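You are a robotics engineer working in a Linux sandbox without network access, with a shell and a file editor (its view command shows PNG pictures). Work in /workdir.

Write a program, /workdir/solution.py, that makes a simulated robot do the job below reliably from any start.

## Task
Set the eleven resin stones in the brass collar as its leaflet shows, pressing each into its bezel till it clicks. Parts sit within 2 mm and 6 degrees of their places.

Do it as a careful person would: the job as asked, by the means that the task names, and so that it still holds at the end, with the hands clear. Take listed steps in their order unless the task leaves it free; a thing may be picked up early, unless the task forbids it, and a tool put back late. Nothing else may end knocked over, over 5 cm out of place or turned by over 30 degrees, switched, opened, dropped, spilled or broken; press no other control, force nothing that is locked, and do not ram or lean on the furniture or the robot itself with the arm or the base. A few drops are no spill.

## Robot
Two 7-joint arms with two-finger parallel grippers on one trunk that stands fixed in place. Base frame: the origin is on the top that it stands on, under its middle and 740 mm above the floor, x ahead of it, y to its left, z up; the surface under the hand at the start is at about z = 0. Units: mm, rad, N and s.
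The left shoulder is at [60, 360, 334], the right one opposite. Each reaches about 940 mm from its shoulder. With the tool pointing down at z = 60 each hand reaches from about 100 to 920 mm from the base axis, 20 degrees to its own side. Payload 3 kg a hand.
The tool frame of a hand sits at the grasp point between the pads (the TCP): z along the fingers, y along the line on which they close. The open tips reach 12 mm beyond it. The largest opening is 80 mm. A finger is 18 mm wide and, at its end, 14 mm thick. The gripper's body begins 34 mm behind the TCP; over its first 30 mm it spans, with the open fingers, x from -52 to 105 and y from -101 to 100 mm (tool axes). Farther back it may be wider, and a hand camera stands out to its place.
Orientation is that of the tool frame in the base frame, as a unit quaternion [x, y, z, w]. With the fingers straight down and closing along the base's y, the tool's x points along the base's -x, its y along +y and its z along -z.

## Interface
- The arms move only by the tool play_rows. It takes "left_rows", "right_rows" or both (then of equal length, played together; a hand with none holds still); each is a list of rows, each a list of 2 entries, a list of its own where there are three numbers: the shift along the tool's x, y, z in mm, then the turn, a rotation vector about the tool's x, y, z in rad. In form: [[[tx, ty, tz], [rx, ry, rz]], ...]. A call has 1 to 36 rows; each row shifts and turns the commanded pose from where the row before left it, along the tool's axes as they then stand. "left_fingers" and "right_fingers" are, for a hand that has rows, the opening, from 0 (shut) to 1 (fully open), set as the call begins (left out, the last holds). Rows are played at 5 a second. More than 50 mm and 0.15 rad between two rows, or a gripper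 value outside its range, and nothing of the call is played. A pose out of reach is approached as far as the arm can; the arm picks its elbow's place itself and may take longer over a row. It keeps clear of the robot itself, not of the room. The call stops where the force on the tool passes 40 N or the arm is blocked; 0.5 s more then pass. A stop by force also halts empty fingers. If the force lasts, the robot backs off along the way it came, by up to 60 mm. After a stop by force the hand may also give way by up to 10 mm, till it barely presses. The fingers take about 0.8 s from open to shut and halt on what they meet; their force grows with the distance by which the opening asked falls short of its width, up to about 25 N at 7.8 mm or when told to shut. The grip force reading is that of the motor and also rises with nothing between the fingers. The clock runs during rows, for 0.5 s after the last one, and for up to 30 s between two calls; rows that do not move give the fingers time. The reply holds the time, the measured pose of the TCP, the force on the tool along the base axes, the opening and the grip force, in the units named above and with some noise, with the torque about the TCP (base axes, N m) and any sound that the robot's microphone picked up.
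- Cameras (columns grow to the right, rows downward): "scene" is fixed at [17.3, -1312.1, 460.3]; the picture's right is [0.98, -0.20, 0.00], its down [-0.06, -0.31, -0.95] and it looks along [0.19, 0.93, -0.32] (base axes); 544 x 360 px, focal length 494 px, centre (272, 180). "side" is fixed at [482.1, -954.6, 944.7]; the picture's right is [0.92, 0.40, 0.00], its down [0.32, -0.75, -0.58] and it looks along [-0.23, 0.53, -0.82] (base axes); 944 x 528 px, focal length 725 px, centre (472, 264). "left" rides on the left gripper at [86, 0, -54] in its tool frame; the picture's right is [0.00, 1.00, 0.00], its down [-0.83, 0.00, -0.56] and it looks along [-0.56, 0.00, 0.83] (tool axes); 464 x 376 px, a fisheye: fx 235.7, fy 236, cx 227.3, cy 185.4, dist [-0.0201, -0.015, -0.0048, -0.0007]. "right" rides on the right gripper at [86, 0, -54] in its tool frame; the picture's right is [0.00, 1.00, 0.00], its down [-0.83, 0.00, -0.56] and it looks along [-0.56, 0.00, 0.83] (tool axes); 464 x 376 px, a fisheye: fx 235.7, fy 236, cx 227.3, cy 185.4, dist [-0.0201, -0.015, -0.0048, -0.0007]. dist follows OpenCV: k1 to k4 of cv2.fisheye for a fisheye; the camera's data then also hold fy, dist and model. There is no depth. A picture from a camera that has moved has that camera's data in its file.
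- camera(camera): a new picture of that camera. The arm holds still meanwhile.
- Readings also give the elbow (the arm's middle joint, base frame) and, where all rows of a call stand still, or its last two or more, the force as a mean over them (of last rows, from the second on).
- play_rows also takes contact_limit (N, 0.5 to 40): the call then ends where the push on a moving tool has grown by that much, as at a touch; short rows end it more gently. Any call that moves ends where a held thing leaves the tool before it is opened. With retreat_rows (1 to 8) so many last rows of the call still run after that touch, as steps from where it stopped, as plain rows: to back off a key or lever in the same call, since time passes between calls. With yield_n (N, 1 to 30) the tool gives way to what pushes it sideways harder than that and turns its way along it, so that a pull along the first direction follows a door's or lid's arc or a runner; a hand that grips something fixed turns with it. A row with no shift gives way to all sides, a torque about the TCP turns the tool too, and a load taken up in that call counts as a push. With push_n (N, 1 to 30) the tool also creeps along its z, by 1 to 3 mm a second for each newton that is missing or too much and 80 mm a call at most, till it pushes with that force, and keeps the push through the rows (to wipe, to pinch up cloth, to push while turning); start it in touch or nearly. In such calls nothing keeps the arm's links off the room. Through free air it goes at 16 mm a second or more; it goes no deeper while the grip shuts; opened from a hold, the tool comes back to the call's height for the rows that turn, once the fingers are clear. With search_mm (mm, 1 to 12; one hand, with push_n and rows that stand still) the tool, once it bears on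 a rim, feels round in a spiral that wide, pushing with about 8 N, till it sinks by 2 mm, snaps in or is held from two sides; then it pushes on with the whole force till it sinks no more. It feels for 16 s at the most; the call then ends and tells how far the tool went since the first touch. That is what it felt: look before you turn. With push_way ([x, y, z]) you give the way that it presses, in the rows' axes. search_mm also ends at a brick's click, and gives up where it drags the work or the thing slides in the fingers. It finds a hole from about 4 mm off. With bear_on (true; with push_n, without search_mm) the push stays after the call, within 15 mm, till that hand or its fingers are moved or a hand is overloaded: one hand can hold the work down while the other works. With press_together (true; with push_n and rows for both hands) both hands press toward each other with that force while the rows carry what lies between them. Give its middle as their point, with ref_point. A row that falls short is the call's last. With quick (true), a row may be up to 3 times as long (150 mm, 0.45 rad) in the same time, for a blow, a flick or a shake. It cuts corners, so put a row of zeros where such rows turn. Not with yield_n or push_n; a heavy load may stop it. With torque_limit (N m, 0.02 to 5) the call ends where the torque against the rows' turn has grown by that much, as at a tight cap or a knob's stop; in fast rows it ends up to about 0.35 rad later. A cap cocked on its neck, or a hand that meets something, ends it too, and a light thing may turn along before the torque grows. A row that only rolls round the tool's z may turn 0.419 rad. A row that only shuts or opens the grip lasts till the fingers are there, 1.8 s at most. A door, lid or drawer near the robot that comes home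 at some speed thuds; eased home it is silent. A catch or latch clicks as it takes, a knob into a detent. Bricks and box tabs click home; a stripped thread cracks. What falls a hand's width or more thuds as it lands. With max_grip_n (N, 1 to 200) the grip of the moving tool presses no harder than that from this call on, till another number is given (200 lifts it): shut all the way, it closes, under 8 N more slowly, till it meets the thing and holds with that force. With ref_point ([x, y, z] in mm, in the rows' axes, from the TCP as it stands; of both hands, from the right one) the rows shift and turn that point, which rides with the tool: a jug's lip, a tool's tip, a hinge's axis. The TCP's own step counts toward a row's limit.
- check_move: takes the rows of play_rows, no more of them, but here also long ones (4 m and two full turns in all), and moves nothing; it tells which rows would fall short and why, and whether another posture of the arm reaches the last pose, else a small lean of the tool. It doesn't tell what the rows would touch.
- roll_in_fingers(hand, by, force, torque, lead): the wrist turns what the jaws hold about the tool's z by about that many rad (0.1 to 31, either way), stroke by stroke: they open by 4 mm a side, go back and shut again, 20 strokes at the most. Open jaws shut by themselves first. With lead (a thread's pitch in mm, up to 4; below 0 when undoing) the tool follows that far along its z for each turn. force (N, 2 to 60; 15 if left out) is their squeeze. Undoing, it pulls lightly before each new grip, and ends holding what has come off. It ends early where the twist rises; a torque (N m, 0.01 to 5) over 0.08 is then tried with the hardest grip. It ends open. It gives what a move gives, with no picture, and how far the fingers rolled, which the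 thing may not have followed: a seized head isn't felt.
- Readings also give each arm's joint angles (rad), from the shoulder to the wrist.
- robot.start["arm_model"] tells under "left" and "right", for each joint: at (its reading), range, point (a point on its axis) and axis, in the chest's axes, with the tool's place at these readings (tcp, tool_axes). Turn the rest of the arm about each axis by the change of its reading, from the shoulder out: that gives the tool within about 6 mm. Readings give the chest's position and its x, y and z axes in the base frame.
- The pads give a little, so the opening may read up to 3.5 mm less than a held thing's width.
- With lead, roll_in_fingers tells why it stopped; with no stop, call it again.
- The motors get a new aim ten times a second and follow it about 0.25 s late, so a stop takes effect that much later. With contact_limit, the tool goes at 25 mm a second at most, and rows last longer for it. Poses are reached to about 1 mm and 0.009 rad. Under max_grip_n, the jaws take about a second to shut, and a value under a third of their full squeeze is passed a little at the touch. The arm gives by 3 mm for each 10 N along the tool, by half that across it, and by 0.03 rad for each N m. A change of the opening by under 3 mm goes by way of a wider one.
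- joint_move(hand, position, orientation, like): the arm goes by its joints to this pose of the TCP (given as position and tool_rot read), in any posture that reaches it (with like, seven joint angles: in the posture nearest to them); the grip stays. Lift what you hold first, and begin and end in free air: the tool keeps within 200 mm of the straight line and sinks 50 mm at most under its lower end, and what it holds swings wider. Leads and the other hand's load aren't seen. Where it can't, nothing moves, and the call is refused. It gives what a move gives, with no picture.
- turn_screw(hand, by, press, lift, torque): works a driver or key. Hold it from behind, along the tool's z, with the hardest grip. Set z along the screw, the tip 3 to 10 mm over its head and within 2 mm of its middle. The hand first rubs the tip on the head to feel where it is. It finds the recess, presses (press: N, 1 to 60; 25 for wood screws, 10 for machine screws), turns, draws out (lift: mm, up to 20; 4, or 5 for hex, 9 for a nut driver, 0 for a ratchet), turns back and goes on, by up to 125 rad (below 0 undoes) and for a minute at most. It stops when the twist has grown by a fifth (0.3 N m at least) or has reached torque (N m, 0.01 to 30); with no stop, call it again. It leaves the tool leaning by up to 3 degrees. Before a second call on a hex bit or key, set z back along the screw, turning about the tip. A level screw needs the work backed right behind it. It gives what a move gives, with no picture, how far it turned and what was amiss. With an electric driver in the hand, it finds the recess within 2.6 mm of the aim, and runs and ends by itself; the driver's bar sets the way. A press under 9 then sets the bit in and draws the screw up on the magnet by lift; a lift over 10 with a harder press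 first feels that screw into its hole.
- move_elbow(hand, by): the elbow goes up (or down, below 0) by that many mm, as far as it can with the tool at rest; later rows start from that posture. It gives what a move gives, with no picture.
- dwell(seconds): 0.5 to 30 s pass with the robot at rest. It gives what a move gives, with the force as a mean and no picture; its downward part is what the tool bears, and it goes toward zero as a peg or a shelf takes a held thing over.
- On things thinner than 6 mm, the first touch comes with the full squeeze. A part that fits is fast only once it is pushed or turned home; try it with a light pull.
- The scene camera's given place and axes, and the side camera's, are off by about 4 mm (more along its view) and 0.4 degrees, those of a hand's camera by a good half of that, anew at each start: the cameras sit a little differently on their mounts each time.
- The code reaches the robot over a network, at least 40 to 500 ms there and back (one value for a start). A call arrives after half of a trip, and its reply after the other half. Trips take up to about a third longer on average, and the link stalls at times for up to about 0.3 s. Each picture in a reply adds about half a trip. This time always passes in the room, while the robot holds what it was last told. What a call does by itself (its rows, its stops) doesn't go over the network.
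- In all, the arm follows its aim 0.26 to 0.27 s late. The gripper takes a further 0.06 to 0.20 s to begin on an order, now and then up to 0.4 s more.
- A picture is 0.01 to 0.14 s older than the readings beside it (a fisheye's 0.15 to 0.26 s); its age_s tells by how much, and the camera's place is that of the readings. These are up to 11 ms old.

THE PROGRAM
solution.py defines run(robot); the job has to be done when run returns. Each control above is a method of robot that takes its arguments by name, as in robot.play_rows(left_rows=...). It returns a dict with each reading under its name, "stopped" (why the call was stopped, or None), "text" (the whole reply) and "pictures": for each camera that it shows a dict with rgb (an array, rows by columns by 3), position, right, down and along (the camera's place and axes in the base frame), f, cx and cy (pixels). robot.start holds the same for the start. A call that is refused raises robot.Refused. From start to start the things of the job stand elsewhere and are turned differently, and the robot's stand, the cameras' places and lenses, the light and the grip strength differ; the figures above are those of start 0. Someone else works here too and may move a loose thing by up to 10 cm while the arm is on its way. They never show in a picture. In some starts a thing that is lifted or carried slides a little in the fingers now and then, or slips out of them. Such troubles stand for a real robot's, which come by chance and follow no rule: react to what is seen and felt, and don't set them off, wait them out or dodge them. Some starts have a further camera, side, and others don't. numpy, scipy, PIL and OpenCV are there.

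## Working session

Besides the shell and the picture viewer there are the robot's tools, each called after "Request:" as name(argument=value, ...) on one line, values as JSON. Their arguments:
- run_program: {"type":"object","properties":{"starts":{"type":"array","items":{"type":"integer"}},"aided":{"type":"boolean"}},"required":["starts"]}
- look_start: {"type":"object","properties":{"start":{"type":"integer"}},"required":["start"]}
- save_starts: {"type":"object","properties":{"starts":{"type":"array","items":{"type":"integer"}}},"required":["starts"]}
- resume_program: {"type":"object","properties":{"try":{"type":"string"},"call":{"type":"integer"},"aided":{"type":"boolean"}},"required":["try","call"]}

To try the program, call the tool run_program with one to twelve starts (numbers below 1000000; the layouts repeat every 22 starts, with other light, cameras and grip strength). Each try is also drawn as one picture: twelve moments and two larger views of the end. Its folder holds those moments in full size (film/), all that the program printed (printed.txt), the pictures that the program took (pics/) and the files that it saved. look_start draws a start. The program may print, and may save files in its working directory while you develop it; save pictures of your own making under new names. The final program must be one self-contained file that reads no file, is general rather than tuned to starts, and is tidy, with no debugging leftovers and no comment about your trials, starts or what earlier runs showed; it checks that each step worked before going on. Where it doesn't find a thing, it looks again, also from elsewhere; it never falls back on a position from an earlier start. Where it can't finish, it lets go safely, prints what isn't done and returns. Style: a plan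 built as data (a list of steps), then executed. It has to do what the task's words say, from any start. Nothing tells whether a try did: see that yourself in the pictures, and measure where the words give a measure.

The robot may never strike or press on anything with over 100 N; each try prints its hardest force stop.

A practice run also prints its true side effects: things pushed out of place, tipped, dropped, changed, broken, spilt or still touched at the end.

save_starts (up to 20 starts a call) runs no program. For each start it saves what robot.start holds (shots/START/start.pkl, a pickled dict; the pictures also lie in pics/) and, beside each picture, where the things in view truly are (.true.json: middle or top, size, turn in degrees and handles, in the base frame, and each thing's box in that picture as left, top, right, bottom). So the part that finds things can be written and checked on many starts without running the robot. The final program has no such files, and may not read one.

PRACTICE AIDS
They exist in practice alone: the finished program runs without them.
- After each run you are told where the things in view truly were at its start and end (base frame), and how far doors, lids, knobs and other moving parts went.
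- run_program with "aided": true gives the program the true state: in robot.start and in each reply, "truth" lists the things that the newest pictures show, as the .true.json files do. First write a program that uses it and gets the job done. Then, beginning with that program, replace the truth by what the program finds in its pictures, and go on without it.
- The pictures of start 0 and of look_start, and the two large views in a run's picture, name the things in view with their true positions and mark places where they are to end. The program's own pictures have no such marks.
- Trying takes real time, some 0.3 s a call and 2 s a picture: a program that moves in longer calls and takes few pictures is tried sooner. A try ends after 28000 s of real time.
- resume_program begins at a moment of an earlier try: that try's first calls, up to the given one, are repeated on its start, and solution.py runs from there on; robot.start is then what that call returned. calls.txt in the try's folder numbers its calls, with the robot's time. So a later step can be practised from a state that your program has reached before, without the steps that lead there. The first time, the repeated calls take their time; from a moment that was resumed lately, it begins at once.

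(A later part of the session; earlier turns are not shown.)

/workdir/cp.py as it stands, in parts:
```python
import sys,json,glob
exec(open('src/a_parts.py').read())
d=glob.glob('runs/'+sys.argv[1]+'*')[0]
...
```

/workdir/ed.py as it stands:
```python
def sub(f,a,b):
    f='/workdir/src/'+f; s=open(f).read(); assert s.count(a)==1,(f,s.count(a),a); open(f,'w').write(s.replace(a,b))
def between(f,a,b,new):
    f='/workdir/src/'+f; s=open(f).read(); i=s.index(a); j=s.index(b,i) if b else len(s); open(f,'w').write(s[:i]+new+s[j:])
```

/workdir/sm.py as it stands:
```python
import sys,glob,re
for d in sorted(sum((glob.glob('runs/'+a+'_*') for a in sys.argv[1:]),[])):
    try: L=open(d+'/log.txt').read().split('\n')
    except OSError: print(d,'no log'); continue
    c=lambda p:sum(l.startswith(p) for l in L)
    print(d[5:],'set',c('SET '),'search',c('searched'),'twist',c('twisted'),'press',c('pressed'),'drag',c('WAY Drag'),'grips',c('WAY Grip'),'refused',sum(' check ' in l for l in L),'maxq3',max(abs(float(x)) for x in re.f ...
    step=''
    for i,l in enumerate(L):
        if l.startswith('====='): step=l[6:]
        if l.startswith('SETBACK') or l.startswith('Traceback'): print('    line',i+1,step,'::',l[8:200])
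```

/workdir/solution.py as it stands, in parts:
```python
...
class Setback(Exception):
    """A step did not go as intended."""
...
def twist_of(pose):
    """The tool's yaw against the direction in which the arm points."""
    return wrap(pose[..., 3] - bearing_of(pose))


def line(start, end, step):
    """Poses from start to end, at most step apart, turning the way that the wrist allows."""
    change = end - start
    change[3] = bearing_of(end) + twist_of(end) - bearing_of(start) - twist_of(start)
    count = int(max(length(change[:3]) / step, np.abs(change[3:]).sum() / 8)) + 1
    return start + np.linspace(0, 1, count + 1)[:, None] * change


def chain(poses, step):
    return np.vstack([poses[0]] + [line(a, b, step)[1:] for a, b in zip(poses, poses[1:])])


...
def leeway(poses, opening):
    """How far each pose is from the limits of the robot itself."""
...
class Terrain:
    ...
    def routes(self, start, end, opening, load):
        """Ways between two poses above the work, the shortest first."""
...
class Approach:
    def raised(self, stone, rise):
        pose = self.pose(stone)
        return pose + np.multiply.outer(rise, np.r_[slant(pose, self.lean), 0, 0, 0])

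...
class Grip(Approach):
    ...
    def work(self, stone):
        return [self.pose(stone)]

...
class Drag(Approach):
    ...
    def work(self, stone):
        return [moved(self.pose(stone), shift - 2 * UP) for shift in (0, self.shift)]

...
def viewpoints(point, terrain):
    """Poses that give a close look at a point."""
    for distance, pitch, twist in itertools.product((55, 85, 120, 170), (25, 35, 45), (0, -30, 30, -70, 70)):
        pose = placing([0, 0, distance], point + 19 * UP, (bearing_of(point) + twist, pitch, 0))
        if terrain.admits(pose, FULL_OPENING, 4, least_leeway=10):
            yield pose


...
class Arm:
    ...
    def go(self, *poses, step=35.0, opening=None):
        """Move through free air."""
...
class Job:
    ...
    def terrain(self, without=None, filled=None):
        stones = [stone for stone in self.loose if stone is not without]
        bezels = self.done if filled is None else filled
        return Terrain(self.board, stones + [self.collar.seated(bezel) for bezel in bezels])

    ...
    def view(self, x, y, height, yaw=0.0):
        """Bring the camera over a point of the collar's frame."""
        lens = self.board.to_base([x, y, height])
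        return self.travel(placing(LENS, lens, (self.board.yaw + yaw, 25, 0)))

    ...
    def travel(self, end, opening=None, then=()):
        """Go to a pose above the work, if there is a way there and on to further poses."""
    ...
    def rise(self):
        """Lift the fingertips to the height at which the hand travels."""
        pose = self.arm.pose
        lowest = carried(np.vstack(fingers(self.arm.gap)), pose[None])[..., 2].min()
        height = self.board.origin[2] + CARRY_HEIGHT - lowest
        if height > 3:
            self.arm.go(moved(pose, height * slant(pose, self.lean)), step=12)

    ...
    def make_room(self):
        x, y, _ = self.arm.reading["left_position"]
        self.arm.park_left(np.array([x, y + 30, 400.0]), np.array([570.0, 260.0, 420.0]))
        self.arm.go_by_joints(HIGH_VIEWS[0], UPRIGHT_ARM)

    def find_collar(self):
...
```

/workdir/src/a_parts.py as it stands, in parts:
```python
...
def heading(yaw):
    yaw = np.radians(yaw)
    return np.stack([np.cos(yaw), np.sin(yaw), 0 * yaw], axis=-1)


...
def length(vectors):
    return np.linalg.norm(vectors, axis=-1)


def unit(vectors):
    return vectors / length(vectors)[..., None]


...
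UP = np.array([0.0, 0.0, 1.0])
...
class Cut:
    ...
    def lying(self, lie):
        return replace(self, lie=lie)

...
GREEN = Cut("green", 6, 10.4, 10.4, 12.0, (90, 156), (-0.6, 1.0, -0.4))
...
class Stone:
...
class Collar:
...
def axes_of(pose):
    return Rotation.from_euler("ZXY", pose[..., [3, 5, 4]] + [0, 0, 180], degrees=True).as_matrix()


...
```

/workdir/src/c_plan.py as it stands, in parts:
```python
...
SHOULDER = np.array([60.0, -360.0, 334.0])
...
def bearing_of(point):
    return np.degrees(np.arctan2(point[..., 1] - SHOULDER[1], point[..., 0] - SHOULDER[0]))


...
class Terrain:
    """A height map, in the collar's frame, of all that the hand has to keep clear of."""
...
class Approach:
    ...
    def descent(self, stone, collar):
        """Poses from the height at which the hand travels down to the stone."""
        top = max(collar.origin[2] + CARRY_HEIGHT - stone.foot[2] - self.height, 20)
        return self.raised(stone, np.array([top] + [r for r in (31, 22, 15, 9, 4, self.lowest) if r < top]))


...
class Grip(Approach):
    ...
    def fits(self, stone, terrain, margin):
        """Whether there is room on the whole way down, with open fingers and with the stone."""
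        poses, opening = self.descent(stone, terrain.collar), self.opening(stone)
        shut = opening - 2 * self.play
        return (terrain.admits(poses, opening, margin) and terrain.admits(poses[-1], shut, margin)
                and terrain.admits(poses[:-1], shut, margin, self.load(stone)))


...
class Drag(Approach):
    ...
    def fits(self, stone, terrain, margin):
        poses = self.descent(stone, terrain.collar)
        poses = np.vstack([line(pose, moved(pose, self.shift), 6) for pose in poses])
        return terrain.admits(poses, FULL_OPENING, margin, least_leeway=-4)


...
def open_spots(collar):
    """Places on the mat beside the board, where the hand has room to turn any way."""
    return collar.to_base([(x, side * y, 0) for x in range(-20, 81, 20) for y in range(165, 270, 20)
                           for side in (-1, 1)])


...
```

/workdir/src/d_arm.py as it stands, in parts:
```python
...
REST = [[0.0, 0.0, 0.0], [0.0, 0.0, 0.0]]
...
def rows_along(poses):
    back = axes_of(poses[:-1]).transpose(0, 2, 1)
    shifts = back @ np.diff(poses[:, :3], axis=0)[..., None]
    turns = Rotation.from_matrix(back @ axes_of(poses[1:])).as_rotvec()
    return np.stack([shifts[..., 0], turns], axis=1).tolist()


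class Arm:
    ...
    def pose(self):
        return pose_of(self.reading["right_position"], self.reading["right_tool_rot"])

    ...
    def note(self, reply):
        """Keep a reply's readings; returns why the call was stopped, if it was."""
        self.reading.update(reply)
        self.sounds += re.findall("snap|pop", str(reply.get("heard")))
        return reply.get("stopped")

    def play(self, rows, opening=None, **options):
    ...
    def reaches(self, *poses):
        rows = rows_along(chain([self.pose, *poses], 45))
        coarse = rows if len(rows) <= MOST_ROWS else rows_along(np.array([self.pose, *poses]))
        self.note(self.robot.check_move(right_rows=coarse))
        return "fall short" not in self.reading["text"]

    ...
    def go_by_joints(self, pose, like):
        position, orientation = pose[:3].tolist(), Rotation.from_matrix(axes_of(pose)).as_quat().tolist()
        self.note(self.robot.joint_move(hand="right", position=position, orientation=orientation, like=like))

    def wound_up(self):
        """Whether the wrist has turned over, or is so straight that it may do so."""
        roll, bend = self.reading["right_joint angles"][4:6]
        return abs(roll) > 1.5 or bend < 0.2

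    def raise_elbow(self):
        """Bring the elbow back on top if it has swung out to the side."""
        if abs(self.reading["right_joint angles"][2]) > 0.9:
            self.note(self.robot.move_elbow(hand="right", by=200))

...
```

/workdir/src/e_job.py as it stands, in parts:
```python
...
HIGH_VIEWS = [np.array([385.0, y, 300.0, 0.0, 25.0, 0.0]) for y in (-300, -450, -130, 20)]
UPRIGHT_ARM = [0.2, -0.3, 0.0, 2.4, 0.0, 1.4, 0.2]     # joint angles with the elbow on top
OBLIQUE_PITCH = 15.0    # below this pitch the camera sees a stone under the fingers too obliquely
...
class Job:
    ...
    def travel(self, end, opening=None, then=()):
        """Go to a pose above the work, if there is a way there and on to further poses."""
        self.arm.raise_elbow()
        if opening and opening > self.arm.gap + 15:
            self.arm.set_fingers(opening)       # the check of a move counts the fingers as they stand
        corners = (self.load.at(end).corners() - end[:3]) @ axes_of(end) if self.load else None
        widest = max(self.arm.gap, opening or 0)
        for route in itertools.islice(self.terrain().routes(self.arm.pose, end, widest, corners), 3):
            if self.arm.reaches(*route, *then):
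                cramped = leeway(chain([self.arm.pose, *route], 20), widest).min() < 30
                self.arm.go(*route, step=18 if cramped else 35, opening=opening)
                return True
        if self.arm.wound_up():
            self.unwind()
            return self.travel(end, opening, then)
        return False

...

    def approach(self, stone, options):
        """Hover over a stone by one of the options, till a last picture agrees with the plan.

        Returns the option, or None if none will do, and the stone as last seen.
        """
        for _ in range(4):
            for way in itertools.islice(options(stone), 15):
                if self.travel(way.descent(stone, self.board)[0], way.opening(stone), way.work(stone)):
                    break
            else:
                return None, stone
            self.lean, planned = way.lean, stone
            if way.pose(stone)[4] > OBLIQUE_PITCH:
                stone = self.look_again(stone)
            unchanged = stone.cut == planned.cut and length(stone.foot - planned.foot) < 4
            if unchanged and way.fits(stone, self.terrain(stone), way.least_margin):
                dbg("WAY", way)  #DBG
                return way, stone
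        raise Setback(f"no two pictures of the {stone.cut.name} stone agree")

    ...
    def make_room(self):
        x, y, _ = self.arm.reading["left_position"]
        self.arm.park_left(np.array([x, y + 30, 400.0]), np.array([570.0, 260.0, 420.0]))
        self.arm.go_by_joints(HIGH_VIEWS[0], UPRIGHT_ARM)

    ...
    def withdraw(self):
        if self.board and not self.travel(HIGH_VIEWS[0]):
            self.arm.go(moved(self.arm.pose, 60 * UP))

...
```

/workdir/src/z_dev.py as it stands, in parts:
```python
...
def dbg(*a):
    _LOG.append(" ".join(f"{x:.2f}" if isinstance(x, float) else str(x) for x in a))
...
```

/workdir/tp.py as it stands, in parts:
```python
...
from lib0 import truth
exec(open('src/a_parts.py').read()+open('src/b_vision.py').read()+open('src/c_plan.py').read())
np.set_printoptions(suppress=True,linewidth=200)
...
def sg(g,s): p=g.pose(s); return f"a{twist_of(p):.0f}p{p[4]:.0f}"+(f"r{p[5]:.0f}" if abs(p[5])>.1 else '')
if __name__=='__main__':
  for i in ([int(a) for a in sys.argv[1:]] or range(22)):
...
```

```bash
cd /workdir && cat > tw.py <<'E'
exec(''.join(open('src/'+f).read() for f in ('a_parts.py','b_vision.py','c_plan.py')))
np.set_printoptions(suppress=True,precision=2,linewidth=200)
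def bends(poses):
    along = axes_of(poses)[:, :, 2]
    flange = poses[:, :3] - 207 * along - SHOULDER
    wrist = flange - 88 * heading(bearing_of(poses))
    for _ in range(4):
        span, way = length(wrist)[:, None], unit(wrist)
        bend = np.arccos(np.clip((span ** 2 + 393 ** 2 - 327 ** 2) / (2 * 393 * span), -1, 1)) + 0.21
        forearm = way * np.cos(bend) - unit(UP - way * way[:, 2:]) * np.sin(bend)
        wrist = flange - 88 * unit(forearm - along * (forearm * along).sum(axis=1)[:, None])
    return np.arccos((forearm*along).sum(1))
if __name__=='__main__':
  print(bends(np.array([[291.6,-546.9,64.6,-98.9,-31.8,0],[289,-551,64.9,-99,-10,0],[316,-568,72.6,-39,25,0],[297,-560,68,-98.7,49,0]])))
  for cy in (-390,-190):
    c=Collar(np.array([301.,cy,0]),0.); T=Terrain(c,[])
    for lie in (180,90):
      print('collar',cy,'lie',lie)
      for spot in open_spots(c)[::5]:
        row=[]
        for tw in range(-80,81,20):
            st=Stone(GREEN.lying(lie),spot,bearing_of(spot)+tw-90)
            g=Grip(90.,-32,lean=0.,height=2.) if lie==180 else Grip(90.,-10,lean=0.,height=3.)
            ok=g.fits(st,T,4) and Grip(90.,49,lean=0.,height=3.).fits(replace(st,cut=GREEN.lying(lie-90)),T,4)
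            row.append(f"{bends(g.descent(st,c)).min():5.2f}" if ok else '  -  ')
        print(spot[:2],int(length((spot-SHOULDER)[:2])),' '.join(row))
E
python tw.py
```

```text
[0.5  0.18 0.77 1.08]
collar -390 lie 180
[ 281. -555.] 294   -     -     -     -    0.35   -     -     -     -  
[ 281. -185.] 281  0.56   -     -    0.39   -     -     -     -     -  
[ 281. -655.] 368   -     -     -     -     -     -     -     -     -  
[ 301. -205.] 286   -     -     -     -    0.36   -     -     -     -  
[ 301. -635.] 365   -     -     -     -     -     -     -     -     -  
[ 321. -225.] 293   -     -     -     -     -     -     -     -     -  
[ 321. -615.] 364   -     -     -     -     -     -     -     -     -  
[ 321. -125.] 351   -     -     -     -     -     -     -     -     -  
[ 341. -595.] 366   -     -     -     -     -     -     -     -     -  
[ 341. -145.] 353   -     -     -     -     -     -     -     -     -  
[ 361. -575.] 369   -     -     -     -     -     -     -     -     -  
[ 361. -165.] 358   -     -     -     -     -     -     -     -     -  
[ 381. -555.] 375   -     -     -     -     -     -     -     -     -  
[ 381. -185.] 365   -     -     -     -     -     -     -     -     -  
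[ 381. -655.] 435   -     -     -     -     -     -     -     -     -  
collar -390 lie 90
[ 281. -555.] 294  0.20   -     -     -     -     -     -     -     -  
[ 281. -185.] 281  0.19   -     -     -     -     -     -     -     -  
[ 281. -655.] 368   -     -     -     -     -     -     -     -     -  
[ 301. -205.] 286   -     -     -     -     -     -     -     -    0.19
[ 301. -635.] 365   -     -     -     -     -     -     -     -     -  
[ 321. -225.] 293   -     -     -     -     -     -     -     -    0.19
[ 321. -615.] 364   -     -     -     -     -     -     -     -    0.21
[ 321. -125.] 351   -     -     -     -     -     -     -     -     -  
[ 341. -595.] 366   -     -     -     -     -     -     -     -     -  
[ 341. -145.] 353   -     -     -     -     -     -     -     -     -  
[ 361. -575.] 369  0.21  0.19  0.19  0.16   -     -     -     -     -  
[ 361. -165.] 358  0.21   -     -     -     -     -     -     -     -  
[ 381. -555.] 375  0.21  0.19   -     -     -     -     -     -     -  
[ 381. -185.] 365   -     -     -     -     -     -     -    0.19   -  
[ 381. -655.] 435   -     -     -     -     -     -     -     -     -  
collar -190 lie 180
[ 281. -355.] 221   -     -     -     -     -     -     -     -     -  
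[281.  15.] 435   -     -    0.36   -     -     -     -     -     -  
[ 281. -455.] 240   -     -     -     -     -     -     -     -     -  
[301.  -5.] 429   -     -     -    0.24   -     -     -     -     -  
[ 301. -435.] 252   -     -     -     -     -     -     -     -     -  
[321. -25.] 424   -     -     -     -     -     -     -     -     -  
[ 321. -415.] 266   -     -     -     -     -     -     -     -     -  
[321.  75.] 507   -     -     -     -     -     -     -     -     -  
[ 341. -395.] 283   -     -     -     -     -     -     -     -     -  
[341.  55.] 501   -     -     -     -     -     -     -     -     -  
[ 361. -375.] 301   -     -     -     -     -     -     -     -     -  
[361.  35.] 496   -     -     -     -     -     -     -     -     -  
[ 381. -355.] 321   -     -     -     -     -     -     -     -     -  
[381.  15.] 493   -     -     -     -     -     -     -     -     -  
[ 381. -455.] 334   -     -     -     -     -     -     -     -     -  
collar -190 lie 90
[ 281. -355.] 221   -     -     -     -     -     -     -     -     -  
[281.  15.] 435   -     -    0.16   -     -     -     -     -     -  
[ 281. -455.] 240   -     -     -     -     -     -     -     -     -  
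[301.  -5.] 429   -     -     -    0.16  0.01  0.16  0.16  0.20  0.24
[ 301. -435.] 252   -     -     -     -     -     -     -     -     -  
[321. -25.] 424   -     -     -    0.18  0.01  0.18  0.16  0.20  0.23
[ 321. -415.] 266   -     -     -     -     -     -     -     -     -  
[321.  75.] 507   -     -     -     -     -     -     -     -     -  
[ 341. -395.] 283  0.19   -     -     -     -     -     -     -     -  
[341.  55.] 501   -     -     -     -     -     -     -     -     -  
[ 361. -375.] 301  0.20  0.16   -     -     -     -     -     -     -  
[361.  35.] 496   -     -     -     -     -     -     -     -     -  
[ 381. -355.] 321  0.20   -     -     -     -     -     -     -     -  
[381.  15.] 493   -     -     -     -     -     -    0.16   -     -  
[ 381. -455.] 334   -     -     -     -     -     -     -     -     -  
```

```bash
cd /workdir && cat > exp4.py <<'E'

def run(robot):
    job = Job(robot); arm = job.arm
    job.make_room(); job.find_collar()
    rng = np.random.default_rng(int(abs(robot.start["right_wrist_force"][0]*1000+robot.start["left_position"][0]*10)))
    T = job.terrain(); n = bad = 0
    cases = list(itertools.product(open_spots(job.board), range(-80, 81, 20), (180, 90)))
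    for k in rng.permutation(len(cases)):
        spot, tw, lie = cases[k]
        stone = Stone(GREEN.lying(lie), spot, bearing_of(spot) + tw - 90)
        grip = Grip(90., -32, lean=0., height=2.) if lie == 180 else Grip(90., -10, lean=0., height=3.)
        tip = Grip(90., 49, lean=0., height=3.); after = replace(stone, cut=GREEN.lying(lie - 90))
        if (lie == 180 and abs(tw) < 50) or not (grip.fits(stone, T, 2) and tip.fits(after, T, 4)): continue
        n += 1
        if n > 22: break
        try:
            if n % 3 == 0: any(job.travel(p) for p in itertools.islice(viewpoints(spot, job.terrain()), 6))
            elif n % 3 == 1: job.view(10, 170 * rng.choice([-1, 1]), 290)
            if not job.travel(grip.descent(stone, job.board)[0], 30, grip.work(stone)): dbg("NOWAY over", spot, tw, lie); continue
            arm.go(grip.raised(stone, 20)); job.lean = 0; job.rise()
            dbg("AT", spot, tw, lie, arm.reading["right_joint angles"])
            if not job.travel(tip.descent(after, job.board)[0], then=tip.work(after)): dbg("NOWAY tipped"); bad += 1
        except (Setback, robot.Refused) as e: dbg("SETBACK", e); bad += 1
    print("tried", n, "bad", bad)
E
cat src/[a-e]_*.py exp4.py src/z_dev.py > solution.py; python -c "import solution"
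```

```text
(no output)
```

Request:
run_program(starts=[317,311], aided=true)

```text
start 317: the program ran to its end; ended at 391 s after 195 calls; force stops 0; side effects: none; picture: runs/041_start317/film.png
truly, at the start (base frame, mm): oval teal stone middle [162.0, -613.0, 6.0], turned 15.0 degrees; square orange stone middle [180.0, -284.0, 6.0], turned -88.0 degrees; square orange stone middle [177.0, -541.0, 6.0], turned -145.0 degrees; oval purple stone middle [357.0, -580.0, 6.0], turned -66.0 degrees; oval purple stone middle [168.0, -203.0, 6.0], turned -114.0 degrees; round red stone middle [311.0, -558.0, 6.0], turned -58.0 degrees; round red stone middle [228.0, -137.0, 6.0], turned -112.0 degrees; round blue stone middle [216.0, -326.0, 6.0], turned -59.0 degrees; round blue stone middle [284.0, -645.0, 6.0], turned -112.0 degrees; six-sided green stone middle [369.0, -223.0, 6.0], turned -85.0 degrees; six-sided green stone middle [394.0, -178.0, 6.0], turned -66.0 degrees; vial stopper middle [95.0, -814.0, 9.0], turned 90.0 degrees; orange bead vial middle [170.0, -785.0, 23.0], turned -90.0 degrees; green bead vial middle [170.0, -845.0, 23.0], turned -90.0 degrees; vial stopper middle [95.0, -870.0, 9.0], turned 90.0 degrees; teal bead vial middle [230.0, -785.0, 23.0], turned -90.0 degrees
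truly, at the end (base frame, mm): oval teal stone middle [162.0, -613.0, 6.0], turned 15.0 degrees; square orange stone middle [180.0, -284.0, 6.0], turned -88.0 degrees; square orange stone middle [177.0, -541.0, 6.0], turned -145.0 degrees; oval purple stone middle [357.0, -580.0, 6.0], turned -66.0 degrees; oval purple stone middle [168.0, -203.0, 6.0], turned -114.0 degrees; round red stone middle [311.0, -558.0, 6.0], turned -58.0 degrees; round red stone middle [228.0, -137.0, 6.0], turned -112.0 degrees; round blue stone middle [216.0, -326.0, 6.0], turned -59.0 degrees; round blue stone middle [284.0, -645.0, 6.0], turned -112.0 degrees; six-sided green stone middle [369.0, -223.0, 6.0], turned -85.0 degrees; six-sided green stone middle [394.0, -178.0, 6.0], turned -66.0 degrees; brass collar middle [358.0, -390.0, 23.0], turned -90.0 degrees; clasp tin middle [290.0, -785.0, 9.0], turned -90.0 degrees; teal bead vial middle [230.0, -785.0, 23.0], turned -90.0 degrees; orange bead vial middle [170.0, -785.0, 23.0], turned -90.0 degrees; purple bead vial middle [290.0, -845.0, 23.0], turned -90.0 degrees
tried 23 bad 0

start 311: the program ran to its end; ended at 362 s after 199 calls; force stops 0; side effects: none; picture: runs/041_start311/film.png
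truly, at the start (base frame, mm): oval teal stone middle [411.0, -441.0, 6.0], turned -40.0 degrees; square orange stone middle [118.0, -78.0, 6.0], turned -72.0 degrees; square orange stone middle [170.0, -250.0, 6.0], turned -120.0 degrees; oval purple stone middle [352.0, -356.0, 6.0], turned -46.0 degrees; oval purple stone middle [202.0, -79.0, 6.0], turned -154.0 degrees; round red stone middle [167.0, -350.0, 6.0], turned -81.0 degrees; round red stone middle [365.0, -41.0, 6.0], turned -117.0 degrees; round blue stone middle [265.0, -45.0, 6.0], turned -80.0 degrees; round blue stone middle [195.0, -294.0, 6.0], turned -81.0 degrees; six-sided green stone middle [419.0, -5.0, 6.0], turned -98.0 degrees; six-sided green stone middle [284.0, 49.0, 6.0], turned -20.0 degrees; collar leaflet middle [586.0, -169.0, 133.0], turned -91.0 degrees; brass collar middle [358.0, -190.0, 23.0], turned -90.0 degrees; comb bar middle [365.0, 150.0, 10.0], turned -90.0 degrees; clasp tin middle [290.0, -585.0, 9.0], turned -90.0 degrees; purple bead vial middle [290.0, -645.0, 23.0], turned -90.0 degrees
truly, at the end (base frame, mm): oval teal stone middle [411.0, -441.0, 6.0], turned -40.0 degrees; square orange stone middle [118.0, -78.0, 6.0], turned -72.0 degrees; square orange stone middle [170.0, -250.0, 6.0], turned -120.0 degrees; oval purple stone middle [352.0, -356.0, 6.0], turned -46.0 degrees; oval purple stone middle [202.0, -79.0, 6.0], turned -154.0 degrees; round red stone middle [167.0, -350.0, 6.0], turned -81.0 degrees; round red stone middle [365.0, -41.0, 6.0], turned -117.0 degrees; round blue stone middle [265.0, -45.0, 6.0], turned -80.0 degrees; round blue stone middle [195.0, -294.0, 6.0], turned -81.0 degrees; six-sided green stone middle [419.0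, -5.0, 6.0], turned -98.0 degrees; six-sided green stone middle [284.0, 49.0, 6.0], turned -20.0 degrees; clasp tin middle [290.0, -585.0, 9.0], turned -90.0 degrees; teal bead vial middle [230.0, -585.0, 23.0], turned -90.0 degrees; brass collar middle [358.0, -190.0, 23.0], turned -90.0 degrees; purple bead vial middle [290.0, -645.0, 23.0], turned -90.0 degrees; orange bead vial middle [170.0, -585.0, 23.0], turned -90.0 degrees
tried 23 bad 0
```

```bash
cd /workdir && for d in runs/041_*; do echo $d; grep -E "^(AT|NOWAY|SETBACK|UNWIND|Trace)| check |joint_move" $d/log.txt | cut -c1-210 | head -70; done
```

```text
runs/041_start311
AT [300.9  -7.4   0. ] -20 90 [0.822, 0.272, 0.023, 2.656, -0.766, 0.061, 0.977]
AT [300.9  -7.4   0. ] 20 90 [0.435, 0.311, 0.374, 2.672, -0.606, 0.038, 0.061]
AT [ 341.4 -357.3    0. ] -80 90 [1.871, 0.71, -1.258, 2.923, 1.463, 0.517, 0.586]
AT [320.9  -7.4   0. ] 80 90 [0.764, 0.278, 0.175, 2.58, 0.468, 0.291, -1.848]
AT [280.9  32.6   0. ] -60 180 [2.372, 0.695, -0.986, 2.655, 0.25, 0.023, 1.262]
AT [ 381.4 -377.3    0. ] -80 90 [1.131, 0.182, -1.093, 2.953, -0.148, 0.093, 1.641]
AT [281.  -27.4   0. ] 80 90 [0.333, 0.25, 0.592, 2.721, 0.157, 0.199, -1.625]
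AT [280.9  -7.4   0. ] 0 90 [1.016, 0.25, 0.0, 2.747, 0.026, -0.028, -0.024]
AT [300.9  12.6   0. ] -40 90 [1.442, 0.307, -0.398, 2.644, -0.042, 0.082, 0.813]
AT [321.  -27.4   0. ] -20 90 [1.072, 0.255, -0.199, 2.717, -0.283, 0.01, 0.607]
AT [280.9  32.6   0. ] -80 90 [1.419, 0.309, -0.332, 2.553, -0.264, 0.286, 1.696]
AT [361.  -27.3   0. ] 80 90 [0.07, 0.382, 0.653, 2.564, -0.192, 0.276, -1.358]
AT [ 341.4 -397.3    0. ] -80 90 [-1.388, -0.747, 1.864, 2.918, 1.463, 0.56, 0.593]
AT [361.  -27.3   0. ] 20 90 [-1.517, -0.393, 2.517, 2.531, 1.183, 0.272, -1.274]
AT [340.9  -7.3   0. ] 80 90 [-1.466, -0.408, 2.436, 2.48, 1.009, 0.513, -2.213]
  #125 check right hand would fall short: row 12 (row 12: the arm would meet the robot's body; short by 11.0 mm and 0.0 rad; another posture of the arm reaches the last pose)
  #126 check right hand would fall short: row 12 (row 12: the arm would meet the robot's body; short by 11.0 mm and 0.0 rad; another posture of the arm reaches the last pose)
AT [ 381.4 -397.3    0. ] -80 90 [-2.14, -0.18, 2.098, 2.944, -0.234, 0.091, 1.714]
AT [320.9  -7.4   0. ] 40 90 [-1.414, -0.377, 2.487, 2.546, 1.176, 0.337, -1.641]
AT [280.9  -7.4   0. ] 40 90 [-1.363, -0.319, 2.524, 2.613, 1.173, 0.291, -1.646]
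AT [340.9  -7.3   0. ] 20 90 [-1.506, -0.393, 2.56, 2.52, 1.154, 0.264, -1.26]
AT [320.9  12.6   0. ] 40 90 [-1.504, -0.379, 2.59, 2.506, 1.108, 0.321, -1.587]
AT [360.9  -7.3   0. ] 20 90 [-1.573, -0.4, 2.587, 2.498, 1.093, 0.262, -1.204]
AT [ 341.5 -417.3    0. ] 80 90 [-1.663, -0.494, 1.733, 2.909, 1.501, 0.641, -2.534]
runs/041_start317
AT [ 355.6 -576.3    0. ] -60 90 [-0.024, 0.187, -0.63, 2.836, -0.49, 0.073, 1.524]
AT [ 375.4 -226.3    0. ] 60 90 [-0.674, 0.237, 0.846, 2.909, -0.405, 0.026, -0.887]
AT [ 335.6 -576.4    0. ] -40 90 [0.105, 0.192, -0.737, 2.92, -0.194, -0.049, 0.942]
AT [ 295.7 -596.4    0. ] -40 90 [-0.115, 0.19, -0.815, 2.883, -1.0, -0.051, 1.583]
AT [ 275.6 -556.4    0. ] -80 90 [1.14, 0.827, -1.269, 2.896, 1.504, 0.63, 0.572]
AT [ 355.4 -206.3    0. ] 20 90 [2.372, -0.332, -2.265, 2.793, -1.606, 0.133, 0.829]
AT [ 355.4 -206.3    0. ] 80 90 [2.44, -0.234, -2.152, 2.918, -0.208, 0.101, -1.391]
AT [ 355.6 -576.3    0. ] -20 90 [1.44, -0.323, -2.318, 2.716, -1.475, 0.244, 1.506]
  #78 check right hand would fall short: row 15, 16 (row 15: joint 3, 7 at its end (1 is at the shoulder); short by 25.0 mm and 0.0 rad; another posture of the arm reaches the last pose)
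  #79 check right hand would fall short: row 15, 16 (row 15: joint 3, 7 at its end (1 is at the shoulder); short by 25.0 mm and 0.0 rad; another posture of the arm reaches the last pose)
AT [ 295.6 -556.4    0. ] -60 90 [0.531, 0.182, -1.031, 3.023, 0.227, -0.03, 1.028]
AT [ 315.7 -596.4    0. ] -40 90 [0.028, 0.195, -0.667, 2.93, 0.075, -0.061, 0.747]
AT [ 355.4 -166.3    0. ] -80 90 [0.998, 0.155, -0.457, 2.824, -0.623, 0.175, 1.976]
AT [ 315.6 -556.4    0. ] -60 90 [0.393, 0.19, -1.014, 2.971, -0.325, -0.014, 1.428]
AT [ 275.6 -576.4    0. ] -80 90 [-2.136, -0.749, 1.897, 2.861, 1.422, 0.55, 0.597]
AT [ 335.6 -576.4    0. ] -80 90 [-1.946, -1.396, 1.829, 2.726, 1.639, 1.162, 0.564]
AT [ 335.6 -556.4    0. ] -40 90 [-2.346, -0.44, 2.138, 2.798, 1.454, 0.208, -0.274]
AT [ 275.6 -576.4    0. ] -60 90 [0.119, 0.129, -1.038, 2.951, -0.972, 0.04, 1.892]
AT [ 315.6 -556.4    0. ] -80 90 [0.297, 0.138, -0.96, 2.93, -0.522, 0.117, 1.908]
AT [ 355.6 -556.3    0. ] -60 90 [0.211, 0.208, -0.771, 2.873, -0.314, 0.042, 1.403]
AT [ 315.4 -166.4    0. ] -80 90 [1.997, 0.267, -1.061, 2.937, 0.541, 0.117, 1.159]
AT [ 335.6 -556.4    0. ] -60 90 [0.534, 0.293, -0.824, 2.875, 0.833, 0.054, 0.567]
AT [ 355.4 -226.3    0. ] 80 90 [0.168, 0.094, 0.354, 2.892, 0.867, 0.182, -2.162]
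AT [ 315.6 -576.4    0. ] 20 90 [-0.271, 0.18, -0.175, 2.789, 1.534, 0.051, -1.611]
```

```bash
cd /workdir && python sm.py 035 036 | cut -c1-150; grep -h " check " runs/035_*/log.txt runs/036_*/log.txt runs/031_*/log.txt | sed -E 's/^ *#[0-9]+ check right hand would fall short: row [0-9, ]+//; s/[0-9.]+ mm and [0-9.]+ rad//; s/row [0-9]+//' | sort | uniq -c | sort -rn | head -20
```

```text
035_start66 set 11 search 5 twist 0 press 11 drag 2 grips 12 refused 1 maxq3 0.8 real time 654
035_start67 set 11 search 8 twist 0 press 11 drag 2 grips 12 refused 1 maxq3 0.5 real time 655
035_start68 set 11 search 0 twist 0 press 11 drag 1 grips 13 refused 1 maxq3 0.6 real time 635
035_start69 set 11 search 3 twist 0 press 11 drag 3 grips 16 refused 1 maxq3 0.6 real time 809
    line 176 lay out the red stones 0 :: the fingertip missed the red stone
035_start71 set 11 search 4 twist 0 press 11 drag 1 grips 15 refused 1 maxq3 0.5 real time 634
035_start75 set 11 search 1 twist 0 press 11 drag 6 grips 22 refused 1 maxq3 1.9 real time 1056
    line 319 set the right orange stone 0 :: stopped in row 14 (right hand): the held thing left the tool; the commanded pose is now the measured one
    line 498 set the right purple stone 0 :: stopped in row 2 (right hand): the held thing left the tool; the commanded pose is now the measured one
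    line 561 set the right purple stone 1 :: stopped in row 14 (right hand): the held thing left the tool; the commanded pose is now the measured one
    line 611 set the right purple stone 2 :: the purple stone slipped out of the fingers
035_start78 set 11 search 2 twist 0 press 11 drag 3 grips 13 refused 1 maxq3 0.8 real time 703
035_start81 set 11 search 3 twist 0 press 11 drag 2 grips 15 refused 1 maxq3 0.7 real time 685
035_start83 set 11 search 7 twist 0 press 11 drag 6 grips 27 refused 4 maxq3 0.9 real time 1336
    line 211 set the middle teal stone 0 :: stopped in row 1 (right hand): the held thing left the tool; the commanded pose is now the measured one
    line 293 set the middle teal stone 1 :: stopped in row 9 (right hand): the held thing left the tool; the commanded pose is now the measured one
    line 545 set the left purple stone 0 :: the purple stone slipped out of the fingers
    line 582 set the left purple stone 1 :: the purple stone is fast in the collar
    line 762 set the right red stone 0 :: stopped in row 10 (right hand): the held thing left the tool; the commanded pose is now the measured one
    line 813 set the right red stone 1 :: stopped in row 7 (right hand): the held thing left the tool; the commanded pose is now the measured one
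035_start84 set 11 search 6 twist 0 press 11 drag 1 grips 16 refused 1 maxq3 0.6 real time 700
035_start85 set 11 search 10 twist 0 press 11 drag 3 grips 18 refused 1 maxq3 0.6 real time 907
    line 197 lay out the green stones 0 :: stopped in row 10 (right hand): the held thing left the tool; the commanded pose is now the measured one
    line 313 set the middle teal stone 0 :: the middle teal stone went in askew
    line 394 set the left orange stone 0 :: the orange stone slipped out of the fingers
035_start86 set 11 search 3 twist 0 press 11 drag 1 grips 14 refused 1 maxq3 0.6 real time 620
036_start129 set 0 search 0 twist 0 press 0 drag 2 grips 1 refused 0 maxq3 0.5 real time 151
036_start135 set 0 search 0 twist 0 press 0 drag 2 grips 1 refused 0 maxq3 0.3 real time 147
036_start157 set 0 search 0 twist 0 press 0 drag 2 grips 0 refused 0 maxq3 0.3 real time 133
036_start179 set 0 search 0 twist 0 press 0 drag 8 grips 1 refused 0 maxq3 0.4 real time 370
    line 184 lay out the red stones 0 :: the red stone does not come within reach
036_start63 set 0 search 0 twist 0 press 0 drag 2 grips 1 refused 0 maxq3 0.5 real time 164
036_start91 set 0 search 0 twist 0 press 0 drag 3 grips 1 refused 6 maxq3 0.4 real time 204
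     16 ===== check the collar 0
      6 (: the arm would meet the robot's body; short by ; another posture of the arm reaches the last pose)
      3 (: joint 2, 7 at its end (1 is at the shoulder); short by ; another posture of the arm reaches the last pose)
```

```bash
cd /workdir && python - <<'E'
from ed import *
between('d_arm.py','    def wound_up(self):','    def raise_elbow(self):','')
between('e_job.py','        for route in itertools.islice(self.terrain().routes(','    def approach(self','''        wound_up = False
        for route in itertools.islice(self.terrain().routes(self.arm.pose, end, widest, corners), 3):
            if self.arm.reaches(*route, *then):
                cramped = leeway(chain([self.arm.pose, *route], 20), widest).min() < 30
                self.arm.go(*route, step=18 if cramped else 35, opening=opening)
                return True
            wound_up = length(self.arm.pose[:3] - HOME[:3]) > 20
        if wound_up:
            self.unwind()
        return wound_up and self.travel(end, opening, then)

    def unwind(self):
        """Rise well clear of the work, and go by the joints to the arm's usual posture."""
        arm = self.arm
        dbg("UNWIND", arm.reading["right_joint angles"])  #DBG
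        above = np.r_[HOME[:3], bearing_of(HOME) + twist_of(arm.pose), arm.pose[4:]]
        arm.play(rows_along(line(arm.pose, above, 25)) + [REST])
        if arm.pose[2] < HOME[2] / 2:
            raise Setback("the arm cannot rise")
        arm.go_by_joints(HOME, UPRIGHT_ARM)

''')
sub('e_job.py','''UPRIGHT_ARM = [''','''HOME = HIGH_VIEWS[0]
UPRIGHT_ARM = [''')
sub('e_job.py','self.arm.go_by_joints(HIGH_VIEWS[0], UPRIGHT_ARM)','self.arm.go_by_joints(HOME, UPRIGHT_ARM)')
sub('e_job.py','not self.travel(HIGH_VIEWS[0])','not self.travel(HOME)')
sub('d_arm.py','''        self.note(self.robot.joint_move(hand="right", position=position, orientation=orientation, like=like))
''','''        self.note(self.robot.joint_move(hand="right", position=position, orientation=orientation, like=like))
        if length(self.pose[:3] - pose[:3]) > 10:
            raise Setback("the arm did not get to its usual posture")
''')
E
sed -i 's/^            if not job.travel(tip.descent.*$/            if n % 2: job.travel(tip.descent(after, job.board)[0], then=tip.work(after))\n            else: job.unwind()/' exp4.py; sed -i 's/if n > 22/if n > 26/; s/            if n % 3 == 0: any/            if n % 5 == 0: any/; s/elif n % 3 == 1/elif n % 5 == 1/; s/if n % 2: job/if n % 3: job/' exp4.py; tail -12 exp4.py
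cat src/[a-e]_*.py exp4.py src/z_dev.py > solution.py; python -c "import solution"
```

```text
        n += 1
        if n > 26: break
        try:
            if n % 5 == 0: any(job.travel(p) for p in itertools.islice(viewpoints(spot, job.terrain()), 6))
            elif n % 5 == 1: job.view(10, 170 * rng.choice([-1, 1]), 290)
            if not job.travel(grip.descent(stone, job.board)[0], 30, grip.work(stone)): dbg("NOWAY over", spot, tw, lie); continue
            arm.go(grip.raised(stone, 20)); job.lean = 0; job.rise()
            dbg("AT", spot, tw, lie, arm.reading["right_joint angles"])
            if n % 3: job.travel(tip.descent(after, job.board)[0], then=tip.work(after))
            else: job.unwind()
        except (Setback, robot.Refused) as e: dbg("SETBACK", e); bad += 1
    print("tried", n, "bad", bad)
```

Request:
run_program(starts=[317,311], aided=true)

```text
start 317: the program ran to its end; ended at 454 s after 205 calls; force stops 0; side effects: none; picture: runs/042_start317/film.png
truly, at the start (base frame, mm): oval teal stone middle [162.0, -613.0, 6.0], turned 15.0 degrees; square orange stone middle [180.0, -284.0, 6.0], turned -88.0 degrees; square orange stone middle [177.0, -541.0, 6.0], turned -145.0 degrees; oval purple stone middle [357.0, -580.0, 6.0], turned -66.0 degrees; oval purple stone middle [168.0, -203.0, 6.0], turned -114.0 degrees; round red stone middle [311.0, -558.0, 6.0], turned -58.0 degrees; round red stone middle [228.0, -137.0, 6.0], turned -112.0 degrees; round blue stone middle [216.0, -326.0, 6.0], turned -59.0 degrees; round blue stone middle [284.0, -645.0, 6.0], turned -112.0 degrees; six-sided green stone middle [369.0, -223.0, 6.0], turned -85.0 degrees; six-sided green stone middle [394.0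, -178.0, 6.0], turned -66.0 degrees; vial stopper middle [95.0, -814.0, 9.0], turned 90.0 degrees; orange bead vial middle [170.0, -785.0, 23.0], turned -90.0 degrees; green bead vial middle [170.0, -845.0, 23.0], turned -90.0 degrees; vial stopper middle [95.0, -870.0, 9.0], turned 90.0 degrees; teal bead vial middle [230.0, -785.0, 23.0], turned -90.0 degrees
truly, at the end (base frame, mm): oval teal stone middle [162.0, -613.0, 6.0], turned 15.0 degrees; square orange stone middle [180.0, -284.0, 6.0], turned -88.0 degrees; square orange stone middle [177.0, -541.0, 6.0], turned -145.0 degrees; oval purple stone middle [357.0, -580.0, 6.0], turned -66.0 degrees; oval purple stone middle [168.0, -203.0, 6.0], turned -114.0 degrees; round red stone middle [311.0, -558.0, 6.0], turned -58.0 degrees; round red stone middle [228.0, -137.0, 6.0], turned -112.0 degrees; round blue stone middle [216.0, -326.0, 6.0], turned -59.0 degrees; round blue stone middle [284.0, -645.0, 6.0], turned -112.0 degrees; six-sided green stone middle [324.0, -155.0, 6.0], turned -90.0 degrees; six-sided green stone middle [394.0, -178.0, 6.0], turned -66.0 degrees; brass collar middle [358.0, -390.0, 23.0], turned -90.0 degrees; comb bar middle [365.0, -50.0, 10.0], turned -90.0 degrees; loom cheek middle [264.0, -14.0, 26.0], turned -86.0 degrees; warp roller middle [373.0, 10.0, 12.0], turned -90.0 degrees; loom cheek middle [206.0, -14.0, 26.0], turned -94.0 degrees
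tried 27 bad 1

start 311: the program ran to its end; ended at 408 s after 192 calls; force stops 0; side effects: none; picture: runs/042_start311/film.png
truly, at the start (base frame, mm): oval teal stone middle [411.0, -441.0, 6.0], turned -40.0 degrees; square orange stone middle [118.0, -78.0, 6.0], turned -72.0 degrees; square orange stone middle [170.0, -250.0, 6.0], turned -120.0 degrees; oval purple stone middle [352.0, -356.0, 6.0], turned -46.0 degrees; oval purple stone middle [202.0, -79.0, 6.0], turned -154.0 degrees; round red stone middle [167.0, -350.0, 6.0], turned -81.0 degrees; round red stone middle [365.0, -41.0, 6.0], turned -117.0 degrees; round blue stone middle [265.0, -45.0, 6.0], turned -80.0 degrees; round blue stone middle [195.0, -294.0, 6.0], turned -81.0 degrees; six-sided green stone middle [419.0, -5.0, 6.0], turned -98.0 degrees; six-sided green stone middle [284.0, 49.0, 6.0], turned -20.0 degrees; collar leaflet middle [586.0, -169.0, 133.0], turned -91.0 degrees; brass collar middle [358.0, -190.0, 23.0], turned -90.0 degrees; comb bar middle [365.0, 150.0, 10.0], turned -90.0 degrees; clasp tin middle [290.0, -585.0, 9.0], turned -90.0 degrees; purple bead vial middle [290.0, -645.0, 23.0], turned -90.0 degrees
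truly, at the end (base frame, mm): oval teal stone middle [411.0, -441.0, 6.0], turned -40.0 degrees; square orange stone middle [118.0, -78.0, 6.0], turned -72.0 degrees; square orange stone middle [170.0, -250.0, 6.0], turned -120.0 degrees; oval purple stone middle [301.0, -430.0, 6.0], turned -43.0 degrees; oval purple stone middle [202.0, -79.0, 6.0], turned -154.0 degrees; round red stone middle [167.0, -350.0, 6.0], turned -81.0 degrees; round red stone middle [365.0, -41.0, 6.0], turned -117.0 degrees; round blue stone middle [265.0, -45.0, 6.0], turned -80.0 degrees; round blue stone middle [195.0, -294.0, 6.0], turned -81.0 degrees; six-sided green stone middle [419.0, -5.0, 6.0], turned -98.0 degrees; six-sided green stone middle [284.0, 49.0, 6.0], turned -20.0 degrees; brass collar middle [358.0, -190.0, 23.0], turned -90.0 degrees; comb bar middle [365.0, 150.0, 10.0], turned -90.0 degrees; warp roller middle [373.0, 210.0, 12.0], turned -90.0 degrees; collar leaflet middle [586.0, -169.0, 133.0], turned -91.0 degrees; loom cheek middle [264.0, 186.0, 26.0], turned -86.0 degrees
tried 27 bad 0
```

```bash
cd /workdir && for d in runs/042_*; do echo $d; grep -A2 -E "^(NOWAY|SETBACK|UNWIND|Trace)" $d/log.txt | grep -v '^--' | sed -E 's/F\[[^]]*\]//' | cut -c1-190 | head -60; done
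```

```text
runs/042_start311
UNWIND [1.876, 0.703, -1.26, 2.927, 1.457, 0.511, 0.595]
  #25 rows=11 t47 [ 384.1 -299.2  302.8  -69.4  -10.2   -0.2]  g30.7 q3 -2.2 Q[ 2.4  1.1 -2.2  2.7  0.7  1.3  0.8] 
  #26  t54 [ 384.6 -299.8  300.4   -0.1   24.8   -0. ]  g30.7 q3 0.0 Q[ 0.1 -0.4  0.   2.5  0.1  1.4  0.1] 
UNWIND [0.878, 0.143, -0.941, 2.929, -0.513, 0.113, 1.902]
  #48 rows=11 t99 [ 382.4 -301.1  299.7  -69.6  -10.1   -0.1]  g30.7 q3 -0.4 Q[ 0.7 -0.7 -0.4  2.8 -0.5  1.1  1.8] 
  #49  t103 [ 385.3 -300.1  300.2   -0.    25.1    0.1]  g30.7 q3 0.0 Q[ 0.1 -0.4  0.   2.5  0.1  1.4  0.1] 
UNWIND [1.67, 0.354, -0.527, 2.625, 0.445, 0.101, 0.436]
  #66 rows=18 t137 [ 384.2 -298.8  300.6  -29.5  -10.     0.3]  g30.7 q3 -2.2 Q[ 2.4  1.1 -2.2  2.8  0.8  1.2  0.1] 
  #67  t143 [ 385.2 -300.2  299.3    0.1   25.3   -0.1]  g30.7 q3 0.0 Q[ 0.1 -0.3  0.   2.5  0.1  1.4  0.1] 
UNWIND [-0.237, 0.517, 0.878, 2.525, -0.665, 0.361, -1.025]
  #88 rows=16 t184 [ 384.6 -301.1  299.5   90.6  -10.     0.4]  g30.7 q3 2.3 Q[-2.2  1.   2.3  2.8 -0.6  1.2 -1. ] 
  #89  t189 [ 385.4 -300.1  299.6    0.2   25.    -0.2]  g30.7 q3 0.0 Q[ 0.1 -0.4  0.   2.5  0.1  1.4  0.1] 
UNWIND [-1.44, -0.417, 2.41, 2.478, 1.035, 0.522, -2.225]
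  #113 rows=17 t238 [ 385.5 -300.6  299.4   90.5  -10.5   -0.2]  g30.7 q3 2.4 Q[-2.3  0.9  2.4  2.8 -0.4  1.1 -1.1] 
  #114  t244 [ 385.3 -299.7  300.4   -0.1   25.1   -0. ]  g30.7 q3 0.0 Q[ 0.1 -0.4  0.   2.5  0.1  1.4  0.1] 
UNWIND [0.26, 0.316, 0.574, 2.704, -0.508, 0.072, -0.405]
  #133 rows=17 t284 [ 384.8 -299.5  298.    50.4  -10.     0.2]  g30.7 q3 2.4 Q[-2.2  1.   2.4  2.8 -0.6  1.1 -0.2] 
  #134  t290 [ 385.2 -300.3  299.8    0.1   25.1    0.2]  g30.7 q3 0.0 Q[ 0.1 -0.4  0.   2.5  0.1  1.4  0.1] 
UNWIND [0.6, 0.326, 0.227, 2.601, -0.03, 0.054, -0.372]
  #155 rows=17 t330 [ 387.  -297.   302.1   30.5  -10.2    0.2]  g30.7 q3 0.1 Q[ 0.1 -0.8  0.1  2.9  0.2  0.9 -0.5] 
  #156  t332 [ 385.6 -300.3  300.2   -0.1   25.    -0. ]  g30.7 q3 0.0 Q[ 0.1 -0.4  0.   2.5  0.1  1.4  0.1] 
UNWIND [1.525, 0.25, -1.192, 3.026, 0.752, 0.086, 1.045]
  #175 rows=12 t373 [ 384.6 -299.   301.7  -69.2  -10.2    0.1]  g30.7 q3 -2.3 Q[ 2.5  1.  -2.3  2.8  0.6  1.2  0.9] 
  #176  t379 [ 385.  -299.6  300.2   -0.    25.     0. ]  g30.7 q3 0.0 Q[ 0.1 -0.4  0.   2.5  0.1  1.4  0.1] 
runs/042_start317
UNWIND [0.075, 0.197, -0.754, 2.913, -0.38, -0.052, 1.082]
  #25 rows=16 t55 [ 384.6 -299.6  301.3  -29.5  -10.2   -0.3]  g30.4 q3 -0.5 Q[ 0.8 -0.8 -0.5  2.8 -0.6  1.1  1.2] 
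  #26  t57 [ 385.3 -299.6  299.7    0.    25.    -0.1]  g30.4 q3 0.0 Q[ 0.1 -0.4  0.   2.5  0.1  1.4  0.1] 
UNWIND [2.73, -0.255, -2.608, 2.791, -1.525, 0.014, 0.798]
  #50 rows=12 t105 [ 357.8 -214.3   79.7   46.5   -9.8    0.2]  g30.4 q3 -2.4 Q[ 2.5 -0.1 -2.4  2.9 -1.1 -0.   0.4] right hand out of reach, approached as far as the arm can: row 1 (row 1: t
SETBACK the arm cannot rise
  #51 by=200 t107 [ 357.8 -214.    80.2   46.5   -9.9   -0.1]  g30.4 q3 -2.5 Q[ 2.7 -0.1 -2.5  3.  -0.8 -0.1  0.2] right hand out of reach, approached as far as the arm can: row 1
  #53 rows=11 fingers=0.38 t111 [ 355.2 -204.7   66.   107.2  -10.    -0. ]  g30.4 q3 -2.1 Q[ 2.2 -0.4 -2.1  2.9 -0.9  0.2 -0.9] 
UNWIND [1.939, -0.536, -2.677, 2.211, -0.021, 1.278, 0.302]
  #71 rows=16 t143 [ 385.6 -302.6  301.2   -9.4   49.    -0.1]  g30.4 q3 -2.1 Q[ 2.1  0.2 -2.1  2.2  0.2  1.8  0.1] 
  #72  t147 [ 385.2 -299.7  299.7    0.4   24.8   -0. ]  g30.4 q3 0.0 Q[ 0.1 -0.4  0.   2.5  0.1  1.4  0.1] 
UNWIND [0.182, 0.138, -1.0, 2.951, -0.923, 0.024, 1.857]
  #77 rows=16 t163 [ 384.7 -298.4  297.8  -49.5   -9.8   -0.3]  g30.4 q3 -2.2 Q[ 2.4  1.2 -2.2  2.8  0.8  1.2  0.4] 
  #78  t168 [ 385.1 -299.7  300.3   -0.    25.     0.2]  g30.4 q3 0.0 Q[ 0.1 -0.4  0.   2.5  0.1  1.4  0.1] 
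UNWIND [-0.182, 0.12, -0.599, 2.897, -0.956, 0.082, 1.888]
  #99 rows=16 t213 [ 380.6 -300.1  297.3  -49.8   -9.5   -0.4]  g30.4 q3 -0.4 Q[ 0.7 -0.8 -0.4  2.8 -0.5  1.1  1.5] 
  #100  t216 [ 384.9 -299.6  300.6    0.1   25.     0.1]  g30.4 q3 0.0 Q[ 0.1 -0.4  0.   2.5  0.1  1.4  0.1] 
UNWIND [0.229, 0.187, -0.78, 2.955, -0.08, -0.066, 0.866]
  #120 rows=16 t258 [ 381.9 -301.2  300.2  -29.7  -10.    -0.1]  g30.4 q3 -0.5 Q[ 0.7 -0.8 -0.5  2.8 -0.6  1.   1.2] 
  #121  t260 [ 384.9 -299.5  300.4    0.1   25.     0.1]  g30.4 q3 0.0 Q[ 0.1 -0.4  0.   2.5  0.1  1.4  0.1] 
UNWIND [0.157, 0.199, -0.749, 2.866, -0.457, 0.04, 1.51]
  #142 rows=16 t302 [ 383.3 -298.2  299.3  -49.4  -10.    -0.1]  g30.4 q3 -0.5 Q[ 0.7 -0.8 -0.5  2.8 -0.6  1.1  1.5] 
  #143  t305 [ 384.7 -300.1  300.5    0.2   25.     0. ]  g30.4 q3 0.0 Q[ 0.1 -0.4  0.   2.5  0.1  1.4  0.1] 
UNWIND [-0.923, 0.323, 1.007, 2.894, -0.768, 0.143, -0.993]
  #170 rows=12 t369 [ 384.  -299.1  300.6   90.2  -10.1    0.1]  g30.4 q3 2.3 Q[-2.2  1.   2.3  2.8 -0.5  1.1 -1. ] 
  #171  t374 [ 385.4 -300.2  299.9    0.    25.1   -0.1]  g30.4 q3 0.0 Q[ 0.1 -0.4  0.   2.5  0.1  1.4  0.1] 
UNWIND [0.466, 0.157, -1.138, 2.981, -0.428, 0.068, 1.854]
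  #188 rows=16 t417 [ 386.7 -302.6  302.9  -69.8  -10.1    0.3]  g30.4 q3 -2.2 Q[ 2.3  1.2 -2.2  2.7  0.8  1.3  0.8] 
  #189  t422 [ 384.8 -300.2  300.     0.1   25.1    0.1]  g30.4 q3 0.0 Q[ 0.1 -0.4  0.   2.5  0.1  1.4  0.1] 
```

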